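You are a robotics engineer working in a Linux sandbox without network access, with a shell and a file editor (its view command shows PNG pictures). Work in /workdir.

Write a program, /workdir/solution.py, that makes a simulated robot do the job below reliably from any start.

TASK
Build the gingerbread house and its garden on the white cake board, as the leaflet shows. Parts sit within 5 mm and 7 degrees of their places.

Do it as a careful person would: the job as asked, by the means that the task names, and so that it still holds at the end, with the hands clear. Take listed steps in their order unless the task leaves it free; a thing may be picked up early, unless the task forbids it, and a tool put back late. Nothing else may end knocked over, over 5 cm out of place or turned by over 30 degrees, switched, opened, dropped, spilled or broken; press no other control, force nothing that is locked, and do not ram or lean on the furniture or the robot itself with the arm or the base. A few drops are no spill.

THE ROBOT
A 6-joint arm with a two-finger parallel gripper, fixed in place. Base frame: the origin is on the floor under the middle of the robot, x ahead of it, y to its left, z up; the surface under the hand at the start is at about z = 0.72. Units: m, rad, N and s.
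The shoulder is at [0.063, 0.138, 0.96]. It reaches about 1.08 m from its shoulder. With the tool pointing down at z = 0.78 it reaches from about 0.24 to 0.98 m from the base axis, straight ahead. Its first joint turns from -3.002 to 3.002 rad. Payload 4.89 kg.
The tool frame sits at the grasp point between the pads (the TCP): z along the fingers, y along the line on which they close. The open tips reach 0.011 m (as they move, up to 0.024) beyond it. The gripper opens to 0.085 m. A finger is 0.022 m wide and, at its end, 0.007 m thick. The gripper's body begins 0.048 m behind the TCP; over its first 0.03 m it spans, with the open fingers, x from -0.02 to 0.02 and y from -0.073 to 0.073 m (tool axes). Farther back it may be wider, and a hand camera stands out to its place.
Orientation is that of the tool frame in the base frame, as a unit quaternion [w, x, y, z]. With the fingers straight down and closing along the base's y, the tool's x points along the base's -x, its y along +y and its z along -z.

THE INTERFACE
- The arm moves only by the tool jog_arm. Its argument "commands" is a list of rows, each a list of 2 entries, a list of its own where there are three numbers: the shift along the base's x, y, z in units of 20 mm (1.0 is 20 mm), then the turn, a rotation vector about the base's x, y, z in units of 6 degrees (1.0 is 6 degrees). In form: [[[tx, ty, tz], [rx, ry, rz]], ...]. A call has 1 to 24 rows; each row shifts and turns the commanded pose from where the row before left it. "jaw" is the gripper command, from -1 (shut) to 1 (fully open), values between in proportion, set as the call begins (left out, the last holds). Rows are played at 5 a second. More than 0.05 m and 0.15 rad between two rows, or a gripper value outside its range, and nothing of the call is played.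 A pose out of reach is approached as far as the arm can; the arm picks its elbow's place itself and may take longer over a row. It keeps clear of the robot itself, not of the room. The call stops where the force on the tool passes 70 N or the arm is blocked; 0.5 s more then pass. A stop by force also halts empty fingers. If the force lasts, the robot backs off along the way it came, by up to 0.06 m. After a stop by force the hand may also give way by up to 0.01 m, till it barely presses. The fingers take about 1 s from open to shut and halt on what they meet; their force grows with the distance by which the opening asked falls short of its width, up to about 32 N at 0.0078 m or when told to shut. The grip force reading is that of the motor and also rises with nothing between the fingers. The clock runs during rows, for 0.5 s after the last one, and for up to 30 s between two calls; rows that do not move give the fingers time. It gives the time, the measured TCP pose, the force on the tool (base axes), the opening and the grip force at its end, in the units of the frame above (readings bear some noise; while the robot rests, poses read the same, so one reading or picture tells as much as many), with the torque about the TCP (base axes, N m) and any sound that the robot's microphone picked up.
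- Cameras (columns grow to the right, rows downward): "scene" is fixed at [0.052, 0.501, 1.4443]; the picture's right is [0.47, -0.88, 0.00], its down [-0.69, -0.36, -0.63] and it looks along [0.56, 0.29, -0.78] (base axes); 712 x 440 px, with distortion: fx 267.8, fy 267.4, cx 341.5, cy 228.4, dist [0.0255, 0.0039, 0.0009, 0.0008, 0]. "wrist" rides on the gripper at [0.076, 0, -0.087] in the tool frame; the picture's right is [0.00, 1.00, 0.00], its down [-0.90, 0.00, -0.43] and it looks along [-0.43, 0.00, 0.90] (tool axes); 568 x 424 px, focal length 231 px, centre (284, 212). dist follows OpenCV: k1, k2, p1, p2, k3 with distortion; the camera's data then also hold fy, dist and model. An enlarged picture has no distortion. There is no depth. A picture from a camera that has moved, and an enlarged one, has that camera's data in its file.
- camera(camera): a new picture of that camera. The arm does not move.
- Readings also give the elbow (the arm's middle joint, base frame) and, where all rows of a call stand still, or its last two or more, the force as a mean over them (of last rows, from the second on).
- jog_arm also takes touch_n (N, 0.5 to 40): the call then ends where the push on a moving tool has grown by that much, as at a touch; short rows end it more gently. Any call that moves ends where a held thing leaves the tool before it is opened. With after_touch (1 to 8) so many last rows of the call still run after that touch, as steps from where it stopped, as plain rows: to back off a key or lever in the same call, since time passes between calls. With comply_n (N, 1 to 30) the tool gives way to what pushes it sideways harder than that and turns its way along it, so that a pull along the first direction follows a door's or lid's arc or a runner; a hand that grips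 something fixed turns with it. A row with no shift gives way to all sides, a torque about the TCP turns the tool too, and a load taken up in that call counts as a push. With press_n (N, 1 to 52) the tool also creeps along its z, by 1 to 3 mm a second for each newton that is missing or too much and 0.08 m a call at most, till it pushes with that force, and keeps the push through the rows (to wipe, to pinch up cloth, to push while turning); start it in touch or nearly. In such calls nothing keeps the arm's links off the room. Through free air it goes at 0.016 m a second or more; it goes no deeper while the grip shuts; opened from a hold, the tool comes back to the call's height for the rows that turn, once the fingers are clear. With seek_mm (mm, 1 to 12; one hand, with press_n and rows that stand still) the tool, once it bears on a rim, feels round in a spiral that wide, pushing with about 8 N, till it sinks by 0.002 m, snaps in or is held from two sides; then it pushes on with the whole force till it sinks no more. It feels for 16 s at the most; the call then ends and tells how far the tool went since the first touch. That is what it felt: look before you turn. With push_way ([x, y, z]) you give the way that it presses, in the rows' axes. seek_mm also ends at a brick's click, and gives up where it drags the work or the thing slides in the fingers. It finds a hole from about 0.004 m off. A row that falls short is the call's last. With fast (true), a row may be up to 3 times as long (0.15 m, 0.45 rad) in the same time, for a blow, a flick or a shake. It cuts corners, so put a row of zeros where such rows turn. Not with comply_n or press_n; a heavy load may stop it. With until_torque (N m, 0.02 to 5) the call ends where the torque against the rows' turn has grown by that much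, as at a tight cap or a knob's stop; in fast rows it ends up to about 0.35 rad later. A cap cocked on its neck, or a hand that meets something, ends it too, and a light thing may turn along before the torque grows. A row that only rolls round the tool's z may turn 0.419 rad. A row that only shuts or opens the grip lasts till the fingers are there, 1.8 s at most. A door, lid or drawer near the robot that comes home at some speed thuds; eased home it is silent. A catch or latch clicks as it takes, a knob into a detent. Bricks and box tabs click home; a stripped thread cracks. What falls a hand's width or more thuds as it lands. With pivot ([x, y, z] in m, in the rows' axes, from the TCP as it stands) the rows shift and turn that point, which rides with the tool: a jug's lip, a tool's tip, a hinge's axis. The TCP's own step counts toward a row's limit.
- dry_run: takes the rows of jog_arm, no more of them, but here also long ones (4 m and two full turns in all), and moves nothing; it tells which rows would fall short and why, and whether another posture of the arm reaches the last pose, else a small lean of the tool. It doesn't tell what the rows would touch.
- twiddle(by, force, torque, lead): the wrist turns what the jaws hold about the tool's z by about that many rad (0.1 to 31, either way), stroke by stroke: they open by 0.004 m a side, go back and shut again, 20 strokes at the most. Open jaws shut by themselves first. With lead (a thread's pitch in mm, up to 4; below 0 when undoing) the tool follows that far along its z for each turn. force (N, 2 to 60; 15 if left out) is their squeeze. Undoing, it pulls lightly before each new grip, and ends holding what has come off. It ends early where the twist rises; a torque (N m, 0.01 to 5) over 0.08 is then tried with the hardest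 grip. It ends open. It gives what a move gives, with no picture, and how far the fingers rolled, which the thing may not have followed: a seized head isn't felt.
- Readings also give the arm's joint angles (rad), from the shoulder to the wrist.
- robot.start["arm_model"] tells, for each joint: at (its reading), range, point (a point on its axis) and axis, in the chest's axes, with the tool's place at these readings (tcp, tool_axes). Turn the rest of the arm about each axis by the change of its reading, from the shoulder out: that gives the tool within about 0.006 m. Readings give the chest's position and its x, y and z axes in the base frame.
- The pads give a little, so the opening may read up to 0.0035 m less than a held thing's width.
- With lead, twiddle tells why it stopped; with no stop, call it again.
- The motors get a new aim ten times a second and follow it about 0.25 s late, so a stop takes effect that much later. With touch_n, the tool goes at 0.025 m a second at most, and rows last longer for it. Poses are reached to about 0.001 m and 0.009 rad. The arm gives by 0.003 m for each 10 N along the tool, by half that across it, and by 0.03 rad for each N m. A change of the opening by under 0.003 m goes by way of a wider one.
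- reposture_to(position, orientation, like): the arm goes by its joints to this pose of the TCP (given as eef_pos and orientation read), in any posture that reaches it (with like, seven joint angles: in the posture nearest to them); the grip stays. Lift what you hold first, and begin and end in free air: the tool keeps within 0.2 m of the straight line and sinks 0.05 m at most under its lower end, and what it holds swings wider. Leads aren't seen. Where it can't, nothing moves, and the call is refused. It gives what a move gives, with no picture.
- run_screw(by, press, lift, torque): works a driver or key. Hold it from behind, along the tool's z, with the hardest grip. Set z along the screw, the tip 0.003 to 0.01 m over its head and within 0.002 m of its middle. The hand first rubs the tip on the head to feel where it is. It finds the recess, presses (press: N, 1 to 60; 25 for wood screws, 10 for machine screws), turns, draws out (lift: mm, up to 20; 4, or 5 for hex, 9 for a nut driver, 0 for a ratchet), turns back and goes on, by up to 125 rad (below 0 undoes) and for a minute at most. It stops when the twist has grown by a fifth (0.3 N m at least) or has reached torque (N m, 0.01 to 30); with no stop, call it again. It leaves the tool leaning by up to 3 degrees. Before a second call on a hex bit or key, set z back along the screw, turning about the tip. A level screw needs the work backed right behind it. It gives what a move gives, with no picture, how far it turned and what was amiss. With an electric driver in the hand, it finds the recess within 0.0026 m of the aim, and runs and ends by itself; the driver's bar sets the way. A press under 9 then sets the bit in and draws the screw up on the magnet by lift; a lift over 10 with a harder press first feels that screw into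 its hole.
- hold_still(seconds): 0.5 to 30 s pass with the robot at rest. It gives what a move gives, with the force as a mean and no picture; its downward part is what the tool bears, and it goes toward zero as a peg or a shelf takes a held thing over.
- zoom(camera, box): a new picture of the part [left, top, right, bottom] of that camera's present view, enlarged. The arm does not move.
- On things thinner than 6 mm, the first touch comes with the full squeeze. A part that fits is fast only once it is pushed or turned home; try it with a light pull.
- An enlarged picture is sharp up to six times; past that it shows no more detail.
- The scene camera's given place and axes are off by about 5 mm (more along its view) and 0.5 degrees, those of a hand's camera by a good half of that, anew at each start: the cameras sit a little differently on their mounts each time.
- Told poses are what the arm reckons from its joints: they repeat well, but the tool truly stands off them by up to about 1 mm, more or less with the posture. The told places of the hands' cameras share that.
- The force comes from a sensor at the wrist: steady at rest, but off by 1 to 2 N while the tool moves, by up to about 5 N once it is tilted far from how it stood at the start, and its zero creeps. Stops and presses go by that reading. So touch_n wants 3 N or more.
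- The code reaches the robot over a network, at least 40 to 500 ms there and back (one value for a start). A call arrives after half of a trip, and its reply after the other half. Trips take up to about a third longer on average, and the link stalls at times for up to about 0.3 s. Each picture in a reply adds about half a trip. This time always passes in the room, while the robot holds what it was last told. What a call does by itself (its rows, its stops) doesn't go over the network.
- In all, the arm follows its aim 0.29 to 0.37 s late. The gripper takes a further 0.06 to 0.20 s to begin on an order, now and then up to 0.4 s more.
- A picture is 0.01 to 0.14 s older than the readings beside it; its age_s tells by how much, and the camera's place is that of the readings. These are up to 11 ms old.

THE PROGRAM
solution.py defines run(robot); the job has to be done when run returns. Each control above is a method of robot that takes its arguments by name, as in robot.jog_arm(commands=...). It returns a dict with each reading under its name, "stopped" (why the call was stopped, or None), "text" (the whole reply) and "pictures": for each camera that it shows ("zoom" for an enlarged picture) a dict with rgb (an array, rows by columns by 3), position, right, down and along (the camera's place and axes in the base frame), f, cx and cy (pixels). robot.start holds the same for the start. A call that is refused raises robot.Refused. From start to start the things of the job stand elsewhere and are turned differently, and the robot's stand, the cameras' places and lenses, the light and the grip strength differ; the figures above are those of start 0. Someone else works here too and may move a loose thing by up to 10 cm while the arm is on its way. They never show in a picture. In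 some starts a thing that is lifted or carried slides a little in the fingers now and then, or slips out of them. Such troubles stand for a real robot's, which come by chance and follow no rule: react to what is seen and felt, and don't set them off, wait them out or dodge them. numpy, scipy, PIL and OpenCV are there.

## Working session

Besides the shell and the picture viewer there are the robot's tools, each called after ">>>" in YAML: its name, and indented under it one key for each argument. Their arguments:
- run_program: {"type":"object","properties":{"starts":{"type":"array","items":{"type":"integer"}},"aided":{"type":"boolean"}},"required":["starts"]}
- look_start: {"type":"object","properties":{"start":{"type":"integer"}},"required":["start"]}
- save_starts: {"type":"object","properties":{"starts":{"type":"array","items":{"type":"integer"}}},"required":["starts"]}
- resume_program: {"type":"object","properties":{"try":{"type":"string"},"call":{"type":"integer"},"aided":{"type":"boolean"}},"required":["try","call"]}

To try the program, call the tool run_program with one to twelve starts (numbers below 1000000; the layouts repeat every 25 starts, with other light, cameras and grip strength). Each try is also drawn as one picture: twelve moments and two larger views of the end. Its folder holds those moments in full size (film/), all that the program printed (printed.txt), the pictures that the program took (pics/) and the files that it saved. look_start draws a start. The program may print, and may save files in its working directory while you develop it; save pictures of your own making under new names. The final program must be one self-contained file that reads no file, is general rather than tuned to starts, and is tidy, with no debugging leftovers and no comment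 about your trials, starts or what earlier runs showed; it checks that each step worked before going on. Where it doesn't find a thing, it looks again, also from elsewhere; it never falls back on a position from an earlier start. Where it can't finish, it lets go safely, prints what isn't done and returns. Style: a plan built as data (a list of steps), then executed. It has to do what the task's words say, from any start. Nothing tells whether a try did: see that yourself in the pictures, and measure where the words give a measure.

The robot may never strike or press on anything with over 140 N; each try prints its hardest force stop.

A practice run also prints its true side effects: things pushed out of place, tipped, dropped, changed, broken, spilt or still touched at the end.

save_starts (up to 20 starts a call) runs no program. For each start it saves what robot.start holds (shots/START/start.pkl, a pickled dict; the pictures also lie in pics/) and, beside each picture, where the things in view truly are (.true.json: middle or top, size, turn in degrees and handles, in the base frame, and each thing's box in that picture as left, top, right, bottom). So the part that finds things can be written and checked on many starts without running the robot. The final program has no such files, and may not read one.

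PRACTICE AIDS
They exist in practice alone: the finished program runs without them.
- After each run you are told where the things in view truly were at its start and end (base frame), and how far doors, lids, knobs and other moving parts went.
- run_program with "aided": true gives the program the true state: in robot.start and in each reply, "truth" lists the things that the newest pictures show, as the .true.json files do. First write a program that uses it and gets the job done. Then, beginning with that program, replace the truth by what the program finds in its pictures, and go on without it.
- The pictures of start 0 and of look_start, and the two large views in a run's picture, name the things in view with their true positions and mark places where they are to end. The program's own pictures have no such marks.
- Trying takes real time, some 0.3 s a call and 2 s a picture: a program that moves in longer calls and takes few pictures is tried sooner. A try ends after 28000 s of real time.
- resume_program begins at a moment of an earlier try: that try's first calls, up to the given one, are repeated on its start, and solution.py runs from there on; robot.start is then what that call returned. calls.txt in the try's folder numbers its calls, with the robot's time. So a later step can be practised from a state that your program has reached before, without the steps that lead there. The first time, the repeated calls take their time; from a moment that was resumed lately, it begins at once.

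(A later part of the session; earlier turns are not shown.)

```bash
cd /workdir; sed -n 1,520p solution.py
```

```text
"""Builds the gingerbread house and its garden on the slotted cake board.

The hand camera finds the board and every part by fitting their known shapes to its pictures.
PLAN lists the leaflet's steps; each is planned against a model of the table, carried out and checked.
"""
from collections import Counter
from contextlib import suppress
from dataclasses import dataclass
from functools import lru_cache
from itertools import combinations, product

import cv2
import numpy as np
from scipy.ndimage import gaussian_filter1d, maximum_filter1d
from scipy.optimize import least_squares
from scipy.spatial import ConvexHull, cKDTree
from scipy.spatial.transform import Rotation

MM = 0.001
DEG = np.pi / 180
UP = np.array([0.0, 0.0, 1.0])


class Trouble(Exception):
    """A move or a look did not go as it should."""


# ---------------------------------------------------------------- poses (4 x 4 matrices)

def frame(axes=None, origin=(0, 0, 0)):
    pose = np.eye(4)
    if axes is not None:
        pose[:3, :3] = axes
    pose[:3, 3] = origin
    return pose


def shift(x, y, z):
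    return frame(origin=(x, y, z))


def turn(x, y, z):
    return frame(Rotation.from_rotvec([x, y, z]).as_matrix())


def inverse(pose):
    return frame(pose[:3, :3].T, -pose[:3, :3].T @ pose[:3, 3])


def carry(pose, points):
    return np.asarray(points) @ pose[:3, :3].T + pose[:3, 3]


def moved(pose, by):
    return shift(*by) @ pose


def nudged(pose, step):
    """The pose after a shift and a turn (six numbers) in its own axes."""
    return pose @ shift(*step[:3]) @ turn(*step[3:])


def pivoted(pose, point, rotation):
    """The pose after a turn in its own axes, about a point of its own."""
    return pose @ shift(*point) @ rotation @ inverse(shift(*point))


def offset(start, end):
    """The step that nudges start to end."""
    between = inverse(start) @ end
    return np.r_[between[:3, 3], Rotation.from_matrix(between[:3, :3]).as_rotvec()]


def unit(vectors):
    return vectors / np.maximum(np.linalg.norm(vectors, axis=-1, keepdims=True), 1e-12)


def angle_between(a, b):
    return float(np.arccos(np.clip(unit(a) @ unit(b), -1, 1)))


def heading(vector):
    return float(np.arctan2(vector[1], vector[0]))


def level(angle):
    return np.array([np.cos(angle), np.sin(angle), 0.0])


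def wrapped(angle):
    return (angle + np.pi) % (2 * np.pi) - np.pi


def swing(a, b):
    """The smallest turn that takes direction a to direction b."""
    return turn(*(unit(np.cross(a, b)) * angle_between(a, b)))


def scattered(points, count):
    """So many of the points, as far from each other as may be."""
    chosen, gaps = [], np.linalg.norm(points - points.mean(0), axis=1)
    for _ in range(min(count, len(points))):
        chosen.append(gaps.argmax())
        reach = np.linalg.norm(points - points[chosen[-1]], axis=1)
        gaps = np.minimum(gaps, reach) if len(chosen) > 1 else reach
    return points[chosen]


# ---------------------------------------------------------------- solids

class Solid:
    """A closed surface through a stack of rings, all of one colour."""

    def __init__(self, rings, colour):
        rings = np.asarray(rings, float) * MM
        axis = unit(rings[-1].mean(0) - rings[0].mean(0))
        if np.cross(rings[0], np.roll(rings[0], -1, 0)).sum(0) @ axis < 0:
            rings = rings[:, ::-1]
        count, around = rings.shape[:2]
        index = np.arange(count * around).reshape(count, around)
        after = np.roll(index, -1, 1)
        self.colour, self.points, self.caps = colour, rings.reshape(-1, 3), (index[0], index[-1])
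        self.quads = np.stack([index[:-1], after[:-1], after[1:], index[1:]], -1).reshape(-1, 4)
        corners = self.points[self.quads]
        sides = unit(np.cross(corners[:, 2] - corners[:, 0], corners[:, 3] - corners[:, 1]))
        self.normals = np.vstack([sides, -axis, axis])
        self.middles = np.vstack([corners.mean(1), rings[0].mean(0), rings[-1].mean(0)])
        faces = np.vstack([np.full(around, len(sides)), index[:-1], np.full(around, len(sides) + 1)])
        along_rings = np.stack([index, after, faces[1:], faces[:-1]], -1)
        across_rings = np.stack([index[1:], index[:-1], index[:-1], np.roll(index[:-1], 1, 1)], -1)
        self.edges = np.vstack([along_rings.reshape(-1, 4), across_rings.reshape(-1, 4)])

    def facing(self, eye):
        return np.einsum("ij,ij->i", self.normals, eye - self.middles) > 0

    def rim(self, eye):
        """The ends of the edges that part the seen side from the hidden one, all in one sense."""
        seen = self.facing(eye)
        left, right = seen[self.edges[:, 2]], seen[self.edges[:, 3]]
        ends = np.where(left[:, None], self.edges[:, :2], self.edges[:, 1::-1])[left != right]
        return self.points[ends[:, 0]], self.points[ends[:, 1]]

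    def paint(self, mask, pixels, eye):
        seen = self.facing(eye)
        fixed = np.round(np.clip(pixels - 0.5, -4000, 4000) * 16).astype(np.int32)
        for quad in self.quads[seen[:-2]]:
            cv2.fillConvexPoly(mask, fixed[quad], 1, shift=4)
        for cap, shown in zip(self.caps, seen[-2:]):
            if shown:
                cv2.fillPoly(mask, [fixed[cap]], 1, shift=4)

    def cloud(self, gap):
        """Points all over the surface, about gap apart."""
        def ticks(length):
            return np.linspace(0, 1, int(length / gap) + 2)

        points = []
        for a, b, c, d in self.points[self.quads]:
            s, t = ticks(np.linalg.norm(b - a))[:, None, None], ticks(np.linalg.norm(d - a))[None, :, None]
            points.append(((a + s * (b - a)) * (1 - t) + (d + s * (c - d)) * t).reshape(-1, 3))
        flat = np.argsort(abs(self.normals[-1]))[:2]
        for cap in self.caps:
            ring = self.points[cap]
            low, high = ring.min(0), ring.max(0)
            grid = np.stack(np.meshgrid(*[np.arange(a, b + 1e-9, gap) for a, b in zip(low, high)]), -1).reshape(-1, 3)
            contour = (ring[:, flat] / MM).astype(np.float32)
            points.append(grid[[cv2.pointPolygonTest(contour, tuple(p[flat] / MM), False) >= 0 for p in grid]])
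        points = np.vstack(points)
        return points[np.unique(np.round(points / (0.6 * gap)), axis=0, return_index=True)[1]]


def inset(outline, by):
    """A polygon drawn in by so much on every side."""
    along = unit(np.roll(outline, -1, 0) - outline)
    inward = along[:, ::-1] * [-1, 1] * np.sign(cv2.contourArea(outline.astype(np.float32), True))
    before = np.roll(inward, 1, 0)
    return outline + by * (inward + before) / np.maximum(1 + (inward * before).sum(1), 0.6)[:, None]


def slab(outline, low, high, colour, bevel=0.0):
    """An outline in x and y, from z = low to high (mm)."""
    outline = np.asarray(outline, float)
    layers = [(bevel, low), (0, low + bevel), (0, high - bevel), (bevel, high)] if bevel else [(0, low), (0, high)]
    return Solid([np.c_[inset(outline, by), np.full(len(outline), z)] for by, z in layers], colour)


def upright(half_outline, thickness, colour, bevel=0.5):
    """A symmetric outline in x and z, given by its right half from the bottom up, so thick in y (mm)."""
    outline = list(half_outline) + [(-x, z) for x, z in reversed(half_outline) if x]
    flat = slab(outline, -thickness / 2, thickness / 2, colour, bevel)
    return Solid(flat.points.reshape(-1, len(outline), 3)[..., [0, 2, 1]] / MM, colour)


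def circle(radius, at=(0, 0), corners=24):
    angles = np.arange(corners) * 2 * np.pi / corners
    return np.c_[np.cos(angles), np.sin(angles)] * radius + at


def rectangle(length, width, at=(0, 0), corner=0.0):
    signs = np.array([(1, 1), (-1, 1), (-1, -1), (1, -1)])
    middles = signs * (length / 2 - corner, width / 2 - corner) + at
    if not corner:
        return middles
    arcs = np.tile(circle(corner, corners=16), (2, 1))
    return np.vstack([middle + arcs[4 * k:4 * k + 5] for k, middle in enumerate(middles)])


def lathe(profile, colour, at=(0, 0)):
    """A round solid from (radius, z) pairs (mm)."""
    return Solid([np.c_[circle(radius, at), np.full(24, z)] for radius, z in profile], colour)


# ---------------------------------------------------------------- the kit (mm)

BOARD_THICK, TRAY_THICK, RAIL_HIGH = 18 * MM, 9 * MM, 9 * MM
SLOT_DEEP, SLOT_WIDE, HOLE_DEEP, WELL_DEEP = 14, 6.65, 13, 5
PITCH = 40 * DEG
RIDGE = 105 - SLOT_DEEP

SLOTS = ([rectangle(100.7, SLOT_WIDE, (0, y)) for y in (-8, 78)]
         + [rectangle(SLOT_WIDE, 70.7, (x, 35)) for x in (-47, 47)]
         + [rectangle(26.7, SLOT_WIDE, (x, -30)) for x in (-106, 106)]
         + [rectangle(60.7, SLOT_WIDE, (x, -92)) for x in (-85, 85)])
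HOLES = [circle(2.96, (x, 75), 12) for x in (-112, 112)]
WELLS = [circle(9.77, (x, y), 16) for x in (-22, 22) for y in (-50, -88)]
BOARD_EDGE = rectangle(280.25, 220.25, corner=18)
TRAY_EDGE = rectangle(260, 280, corner=16)
RACK_GROOVES, MAT_GROOVES = [(236, 0, y) for y in (-110, -45, 30, 105)], [(144, -46, 105)]     # length, x, y


def rails(grooves):
    return [slab(rectangle(length, 6, (x, y + side)), 0, RAIL_HIGH / MM, None)
            for length, x, y in grooves for side in (-6.75, 6.75)]


def down_the_middle(grooves, gap):
    """Points along grooves, in metres."""
    return np.array([(x + along, y, 0) for length, x, y in grooves
                     for along in np.arange(15 - length / 2, length / 2 - 14, gap)]) * MM


@dataclass(eq=False)
class Shape:
    """A kind of thing. Its origin is the middle of its underside; boards have theirs on top."""
    name: str
    solids: list
    flat: bool = False      # a biscuit that stands in a slot
    round: bool = False     # the same all round its z

    def __post_init__(self):
        self.colour = self.solids[0].colour
        self.corners = np.vstack([solid.points for solid in self.solids])
        self.high = self.corners[:, 2].max()
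        self.half_base = self.corners[self.corners[:, 2] < self.corners[:, 2].min() + MM, 0].max()
        self.middle = (self.corners.min(0) + self.corners.max(0)) / 2
        self.body = (self.solids[0].points.min(0) + self.solids[0].points.max(0)) / 2
        self.radius = np.linalg.norm(self.corners - self.middle, axis=1).max()
        self.clouds = [solid.cloud(3 * MM if np.ptp(solid.points, axis=0).max() < 0.25 else 0.03)
                       for solid in self.solids]
        self.cloud = np.vstack(self.clouds)
        self.sketch, self.flesh = scattered(self.cloud, 120), scattered(self.clouds[0], 60)


def biscuit(name, colour, half_outline):
    return Shape(name, [upright(half_outline, 6, colour)], flat=True)


def gumdrop(colour):
    profile = [(7.8, 0), (8.9, 1.3), (8.9, 12.5), (7.7, 15.9), (5.8, 18.7), (0.5, 20)]
    return Shape(colour + " gumdrop", [lathe(profile, colour)], round=True)


GABLE = biscuit("gable", "brown", [(48.5, 0), (50, 1.5), (50, 38.2), (57.9, 44.8), (69.2, 58.3), (63.7, 63.1),
                                    (57.5, 56.7), (0, 105)])
WALL = biscuit("wall", "brown", [(33.5, 0), (35, 1.5), (35, 14), (39, 14), (39, 60)])
FENCE = biscuit("fence", "brown", [(28.5, 0), (30, 1.5), (30, 37.1), (22.5, 44), (15, 37.1), (7.5, 44), (0, 37.1)])
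FOOT = biscuit("tree foot", "green", [(11.5, 0), (13, 1.5), (13, 20.5), (24.7, 20.5), (12.7, 38.5), (19.7, 38.5),
                                      (9.7, 55.5), (13.5, 55.5), (8, 67), (4.9, 67), (3.4, 65.5), (3.4, 43.2)])
TIP = biscuit("tree tip", "green", [(0, 29.3), (3.4, 29.3), (3.4, 1.5), (4.9, 0), (13, 0), (13, 6.2), (25, 6.2),
                                    (12.7, 24.5), (19.7, 24.5), (9.8, 41.5), (14.7, 41.5), (5.8, 59.5), (8.7, 59.5),
                                    (0, 75)])
ROOF = Shape("roof", [slab(rectangle(74, 120), 0, 6, "brown", 0.6),
                      lathe([(9, 6), (9, 17), (7.5, 19)], "red")])
CHIMNEY = Shape("chimney", [upright([(0, 12.8), (16.9, 0), (16.9, 39)], 22.3, "brown", 0.3),
                            slab(rectangle(33.9, 22.4), 39, 43.2, "white", 0.6)])
BALL, BALL_AT = 11, 61
LOLLIPOP = Shape("lollipop", [lathe([(BALL * np.sin(a), BALL_AT - BALL * np.cos(a))
                                     for a in np.linspace(0.2, 3.1, 13)], "pink"),
                              lathe([(2, 0), (2.5, 0.5), (2.5, 49.4)], "white")], round=True)
GUMDROPS = {colour: gumdrop(colour) for colour in ("red", "yellow", "orange", "purple")}
KIT = {GABLE: 2, WALL: 2, ROOF: 2, CHIMNEY: 1, LOLLIPOP: 2, FOOT: 2, TIP: 2, FENCE: 2,
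       **dict.fromkeys(GUMDROPS.values(), 1)}

BOARD = Shape("cake board", [slab(BOARD_EDGE, -BOARD_THICK / MM, 0, "white")])
RACK = Shape("cream board", [slab(TRAY_EDGE, -TRAY_THICK / MM, 0, "white")] + rails(RACK_GROOVES))
MAT = Shape("pink board", [slab(TRAY_EDGE, -TRAY_THICK / MM, 0, "mat")] + rails(MAT_GROOVES)
            + [lathe([(8.5, 0), (8.5, 16)], None, (x, 105)) for x in (58, 111)])
GROOVES = {RACK: RACK_GROOVES, MAT: MAT_GROOVES}
LEAFLET = Shape("leaflet", [upright([(210, 0), (210, 297)], 4, "white", 0)])
LEAFLET_LEAN = 26 * DEG

# The ways in which each part can rest: how it is tipped from upright, and the angle after which a turn repeats it.
ON_FACE, ON_SIDE, ON_HEAD = turn(np.pi / 2, 0, 0), turn(0, np.pi / 2, 0), turn(np.pi, 0, 0)
RESTS = {shape: [(np.eye(4), np.pi), (ON_FACE, 2 * np.pi)] for shape in (GABLE, WALL, FOOT, TIP, FENCE)}
RESTS[ROOF] = [(np.eye(4), np.pi)]
RESTS[CHIMNEY] = [(np.eye(4), np.pi), (ON_FACE, 2 * np.pi), (ON_SIDE, 2 * np.pi), (ON_HEAD, np.pi)]
RESTS[LOLLIPOP] = [(turn(0, np.arccos((BALL - 2.5) / BALL_AT), 0), 2 * np.pi)]
RESTS.update({shape: [(np.eye(4), 0), (ON_SIDE, 2 * np.pi)] for shape in GUMDROPS.values()})


def resting(shape, tipped):
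    """The pose of a shape that lies so on z = 0, with the middle of its coloured body over the origin."""
    middle = carry(tipped, shape.body)
    return shift(-middle[0], -middle[1], -carry(tipped, shape.corners)[:, 2].min()) @ tipped


def squared(shape, pose):
    """The same pose; but a round thing that lies is spun to have its y level, a biscuit to have it upward."""
    if pose[2, 2] > 0.9 or not (shape.round or shape.flat):
        return pose
    return pose @ turn(0, 0, heading(pose[2, :2]) if shape.round else np.pi * (pose[2, 1] < 0))


def spins(shape):
    """The turns that leave a shape as it was."""
    return [turn(0, 0, angle) for angle in np.arange(0, 360, 15 if shape.round else 180) * DEG]


# ---------------------------------------------------------------- the plan

@dataclass(eq=False)
class Step:
    name: str
    shape: Shape
    place: np.ndarray       # the part's pose on the cake board, or on the part that it slides over
    socket: float = 0.0     # how far it sinks into a slot, hole or well
    needs: tuple = ()       # the steps whose parts it rests on or covers
    over: str = None        # the step whose part it slides over


def seat(name, shape, x, y, socket, yaw=0):
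    return Step(name, shape, shift(x * MM, y * MM, -socket * MM) @ turn(0, 0, yaw * DEG), socket * MM)


def roof(name, side):
    place = shift(0, 35 * MM, RIDGE * MM) @ turn(0, side * PITCH, 0) @ shift(side * 37.5 * MM, 0, 0)
    return Step(name, ROOF, place, needs=("back gable", "front gable", "left wall", "right wall"))


def tree_tip(name, foot):
    return Step(name, TIP, shift(0, 0, SLOT_DEEP * MM) @ turn(0, 0, np.pi / 2), 23 * MM, (foot,), foot)


PLAN = [
    seat("back gable", GABLE, 0, 78, SLOT_DEEP),
    seat("front gable", GABLE, 0, -8, SLOT_DEEP),
    seat("left wall", WALL, -47, 35, SLOT_DEEP, 90),
    seat("right wall", WALL, 47, 35, SLOT_DEEP, 90),
    roof("left roof", -1),
    roof("right roof", 1),
    Step("chimney", CHIMNEY, shift(0, 35 * MM, 86.5 * MM), needs=("left roof", "right roof")),
    seat("left lollipop", LOLLIPOP, -112, 75, HOLE_DEEP),
    seat("right lollipop", LOLLIPOP, 112, 75, HOLE_DEEP),
    seat("left tree foot", FOOT, -106, -30, SLOT_DEEP),
    seat("right tree foot", FOOT, 106, -30, SLOT_DEEP),
    tree_tip("left tree tip", "left tree foot"),
    tree_tip("right tree tip", "right tree foot"),
    seat("red gumdrop", GUMDROPS["red"], -22, -50, WELL_DEEP),
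    seat("yellow gumdrop", GUMDROPS["yellow"], 22, -50, WELL_DEEP),
    seat("orange gumdrop", GUMDROPS["orange"], -22, -88, WELL_DEEP),
    seat("purple gumdrop", GUMDROPS["purple"], 22, -88, WELL_DEEP),
    seat("left fence", FENCE, -85, -92, SLOT_DEEP),
    seat("right fence", FENCE, 85, -92, SLOT_DEEP),
]


def nearest_spin(shape, goal, pose):
    """The goal, spun to the likeness of it that is nearest to a pose."""
    if shape.round:
        return frame(swing(pose[:3, 2], goal[:3, 2])[:3, :3] @ pose[:3, :3], goal[:3, 3])
    return min((goal @ spin for spin in spins(shape)), key=lambda spun: np.linalg.norm(offset(spun, pose)[3:]))


def error_of(shape, pose, goal):
    """How far a part's middle is from where it would be at the goal, and by what angle it is turned."""
    goal = nearest_spin(shape, goal, pose)
    distance = np.linalg.norm(carry(pose, shape.middle) - carry(goal, shape.middle))
    return distance, np.linalg.norm(offset(goal, pose)[3:])


def sits_right(shape, pose, goal):
    """Biscuits have to be home, as other parts rest on them; a lollipop leans in its hole."""
    distance, angle = error_of(shape, pose, goal)
    most_mm, most_degrees = (2.7, 3.2) if shape.flat else (6, 8) if shape is LOLLIPOP else (3.8, 6)
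    return distance < most_mm * MM and angle < most_degrees * DEG


# ---------------------------------------------------------------- the robot's shape

CAMERA = frame(Rotation.from_matrix(np.array([[0, -0.9026, -0.4305], [1, 0, 0], [0, -0.4305, 0.9026]])).as_matrix(),
               (0.0765, 0, -0.0866))
WIDE_FOCAL, WIDE_SIZE = 231.1, np.array([568, 424])
POINT_DOWN = frame(np.diag([-1.0, 1.0, -1.0]))
FULL_OPENING = 85 * MM


def tip_reach(opening):
    """How far the fingertips stand beyond the TCP; they swing forward as they shut."""
    return np.sqrt((57.5 * MM) ** 2 - (opening / 2 - 5.5 * MM) ** 2) - 33 * MM


@lru_cache(maxsize=64)
def gripper_balls(opening):
    """Balls (x, y, z, radius in the tool's frame) that fill out the fingers, their links and the palm."""
    half, tip = opening / 2 / MM, tip_reach(opening) / MM
    lever = 0.8 * (1 - opening / FULL_OPENING)
    pivot, knuckle = (half + 7.7, tip - 44.5), (half + 25.7, tip - 51)
    crank = (30.6 + 31.7 * np.cos(lever - 0.12), -83.5 + 31.7 * np.sin(lever - 0.12))
    links = [((half + 3.75, tip - 3.75), (half + 3.75, tip - 34), 11, 3.75),
             ((half + 10.5, tip - 15), (half + 11, tip - 42), 8, 3.75),
             (pivot, knuckle, 15, 6), (pivot, (13.2, -77.5), 19.5, 6.5), (knuckle, crank, 15, 6),
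             (crank, (30.6, -83.5), 15, 7), ((28, -78), (0, -78), 30, 12)]
    balls = []
    for start, end, wide, radius in links:
        for y, z in np.linspace(start, end, int(np.linalg.norm(np.subtract(end, start)) / radius / 1.2) + 2):
            for x in np.linspace(radius - wide, wide - radius, int((wide - radius) / radius / 0.65) + 2):
                balls += [(x, y, z, radius), (x, -y, z, radius)]
    return np.array(balls) * MM


@lru_cache(maxsize=64)
def hand_balls(opening):
    """The gripper's balls, with the fingertips' corners, the camera and the wrist."""
    corners = [(x * 11 * MM, y * (opening / 2 + out), tip_reach(opening), 0)
               for x in (-1, 1) for y in (-1, 1) for out in (0, 7 * MM)]
    body = [(83, 0, -100, 33), (52, 0, -112, 24), (0, 0, -102, 43), (0, 0, -130, 43), (0, 0, -165, 48),
            (0, 0, -205, 50), (0, 0, -245, 55), (0, 0, -275, 50)]
    return np.vstack([gripper_balls(opening), corners, np.array(body) * MM])


AXIS, SHOULDER_HIGH = np.array([0.06, 0.0, 0.0]), 0.96
UPPER_ARM, FOREARM, SIDEWAYS, WRIST, HAND = 0.425, 0.392, 0.134, 0.1, 0.2421
JOINT_RANGE = np.array([(-2.9, 2.9), (-1.6, 1.9), (0.25, 2.6), (-1.05, 4.6), (0.5, 2.64), (-2.93, 2.93)])


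def skeleton(joints):
    """The tool's pose at six joint angles, and the chain of joints from the shoulder to the hand."""
    base, shoulder, elbow, pitch, yaw, roll = joints
    ahead, side = level(base), level(base + np.pi / 2)
    chain = [AXIS + SHOULDER_HIGH * UP]
    for length, lean in ((UPPER_ARM, shoulder), (FOREARM, shoulder + elbow)):
        chain.append(chain[-1] + length * (np.sin(lean) * ahead + np.cos(lean) * UP))
    droop = shoulder + elbow - pitch
    link = np.cos(droop) * ahead - np.sin(droop) * UP
    chain += [chain[-1] + SIDEWAYS * side, chain[-1] + SIDEWAYS * side + WRIST * link]
    z = np.cos(yaw) * side + np.sin(yaw) * np.cross(side, link)
    x = -np.cos(roll) * link - np.sin(roll) * np.cross(z, link)
    return frame(np.column_stack([x, np.cross(z, x), z]), chain[-1] + HAND * z), np.array(chain)


def joints_for(tool):
    """The six joint angles that reach a pose with the elbow up, or None."""
    x, z = tool[:3, 0], tool[:3, 2]
    hub = tool[:3, 3] - HAND * z - AXIS - SHOULDER_HIGH * UP
    out = np.hypot(*hub[:2])
    if out < 2 * SIDEWAYS:
        return None
    base = heading(hub) - np.arcsin(SIDEWAYS / out)
    ahead, side = level(base), level(base + np.pi / 2)
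    link = unit(np.cross(z, side))
    far, high = (hub - WRIST * link) @ ahead, hub[2] - WRIST * link[2]
    bend = (far ** 2 + high ** 2 - UPPER_ARM ** 2 - FOREARM ** 2) / (2 * UPPER_ARM * FOREARM)
    elbow = np.arccos(np.clip(bend, -1, 1))
    shoulder = np.arctan2(far, high) - np.arctan2(FOREARM * np.sin(elbow), UPPER_ARM + FOREARM * np.cos(elbow))
    joints = np.array([base, shoulder, elbow, shoulder + elbow - np.arctan2(-link[2], link @ ahead),
                       np.arccos(np.clip(z @ side, -1, 1)), np.arctan2(np.cross(x, link) @ z, -link @ x)])
    return joints if ((joints > JOINT_RANGE[:, 0]) & (joints < JOINT_RANGE[:, 1])).all() else None


# ---------------------------------------------------------------- pictures

# Where each material lies in the plane of log(red / green), log(blue / green), with the cake board at 0, 0.
TINTS = {
    "brown": [(0.27, -0.21), (0.62, -0.21), (1.15, -0.6), (1.0, -1.1), (0.66, -0.93)],
    "green": [(-0.1, -0.22), (-0.5, -0.1), (-1.4, -0.6), (-0.8, -1.4), (0.0, -0.8)],
    "red": [(0.72, 0.04), (2.6, 0.35), (2.6, -0.9), (1.2, -0.5), (0.72, -0.22)],
    "pink": [(0.56, 0.07), (1.6, 0.22), (1.6, 0.9), (0.5, 0.33)],
    "purple": [(0.05, 0.3), (0.38, 0.26), (0.64, 0.34), (0.8, 0.55), (1.3, 1.0), (0.5, 1.7)],
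    "orange": [(0.43, -0.62), (0.64, -0.56), (1.3, -1.1), (1.3, -2.6), (0.55, -2.6)],
    "yellow": [(0.0, -0.7), (0.3, -0.75), (0.44, -0.95), (0.54, -2.6), (0.0, -2.6)],
    "mat": [(0.12, 0.14), (0.12, -0.05), (0.35, -0.19), (0.55, -0.15), (0.52, 0.2)],
}
GLOSSY = ("red", "pink", "purple", "orange", "yellow")
GLARE = [(0.1, 0.1), (-0.1, 0.1), (-0.1, -0.1)]
TINT_STEP, TINT_CELLS = 0.01, 600
COVERED, ALIKE = 1, 2       # bits of a mask: something is in front; something of the same colour is behind


def tint_table(polygon):
    """How far inside the polygon each tint lies; below 0 outside."""
    inside = np.zeros((TINT_CELLS, TINT_CELLS), np.uint8)
    cv2.fillPoly(inside, [np.round(np.array(polygon) / TINT_STEP + TINT_CELLS / 2).astype(np.int32)], 1)
    depth = cv2.distanceTransform(inside, cv2.DIST_L2, 3) - cv2.distanceTransform(1 - inside, cv2.DIST_L2, 3)
    return depth * TINT_STEP


TINT_TABLES = {name: tint_table(polygon) for name, polygon in TINTS.items()}
GLARE_TABLES = {name: tint_table(cv2.convexHull(np.float32(TINTS[name] + GLARE))[:, 0]) for name in GLOSSY}


def tint_of(rgb):
    logs = np.log(np.maximum(rgb, 0) + 3)
    return logs[..., [0, 2]] - logs[..., 1:2]


def softly(values, width):
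    return 0.5 + 0.5 * np.tanh(values / width)


class Lens:
```

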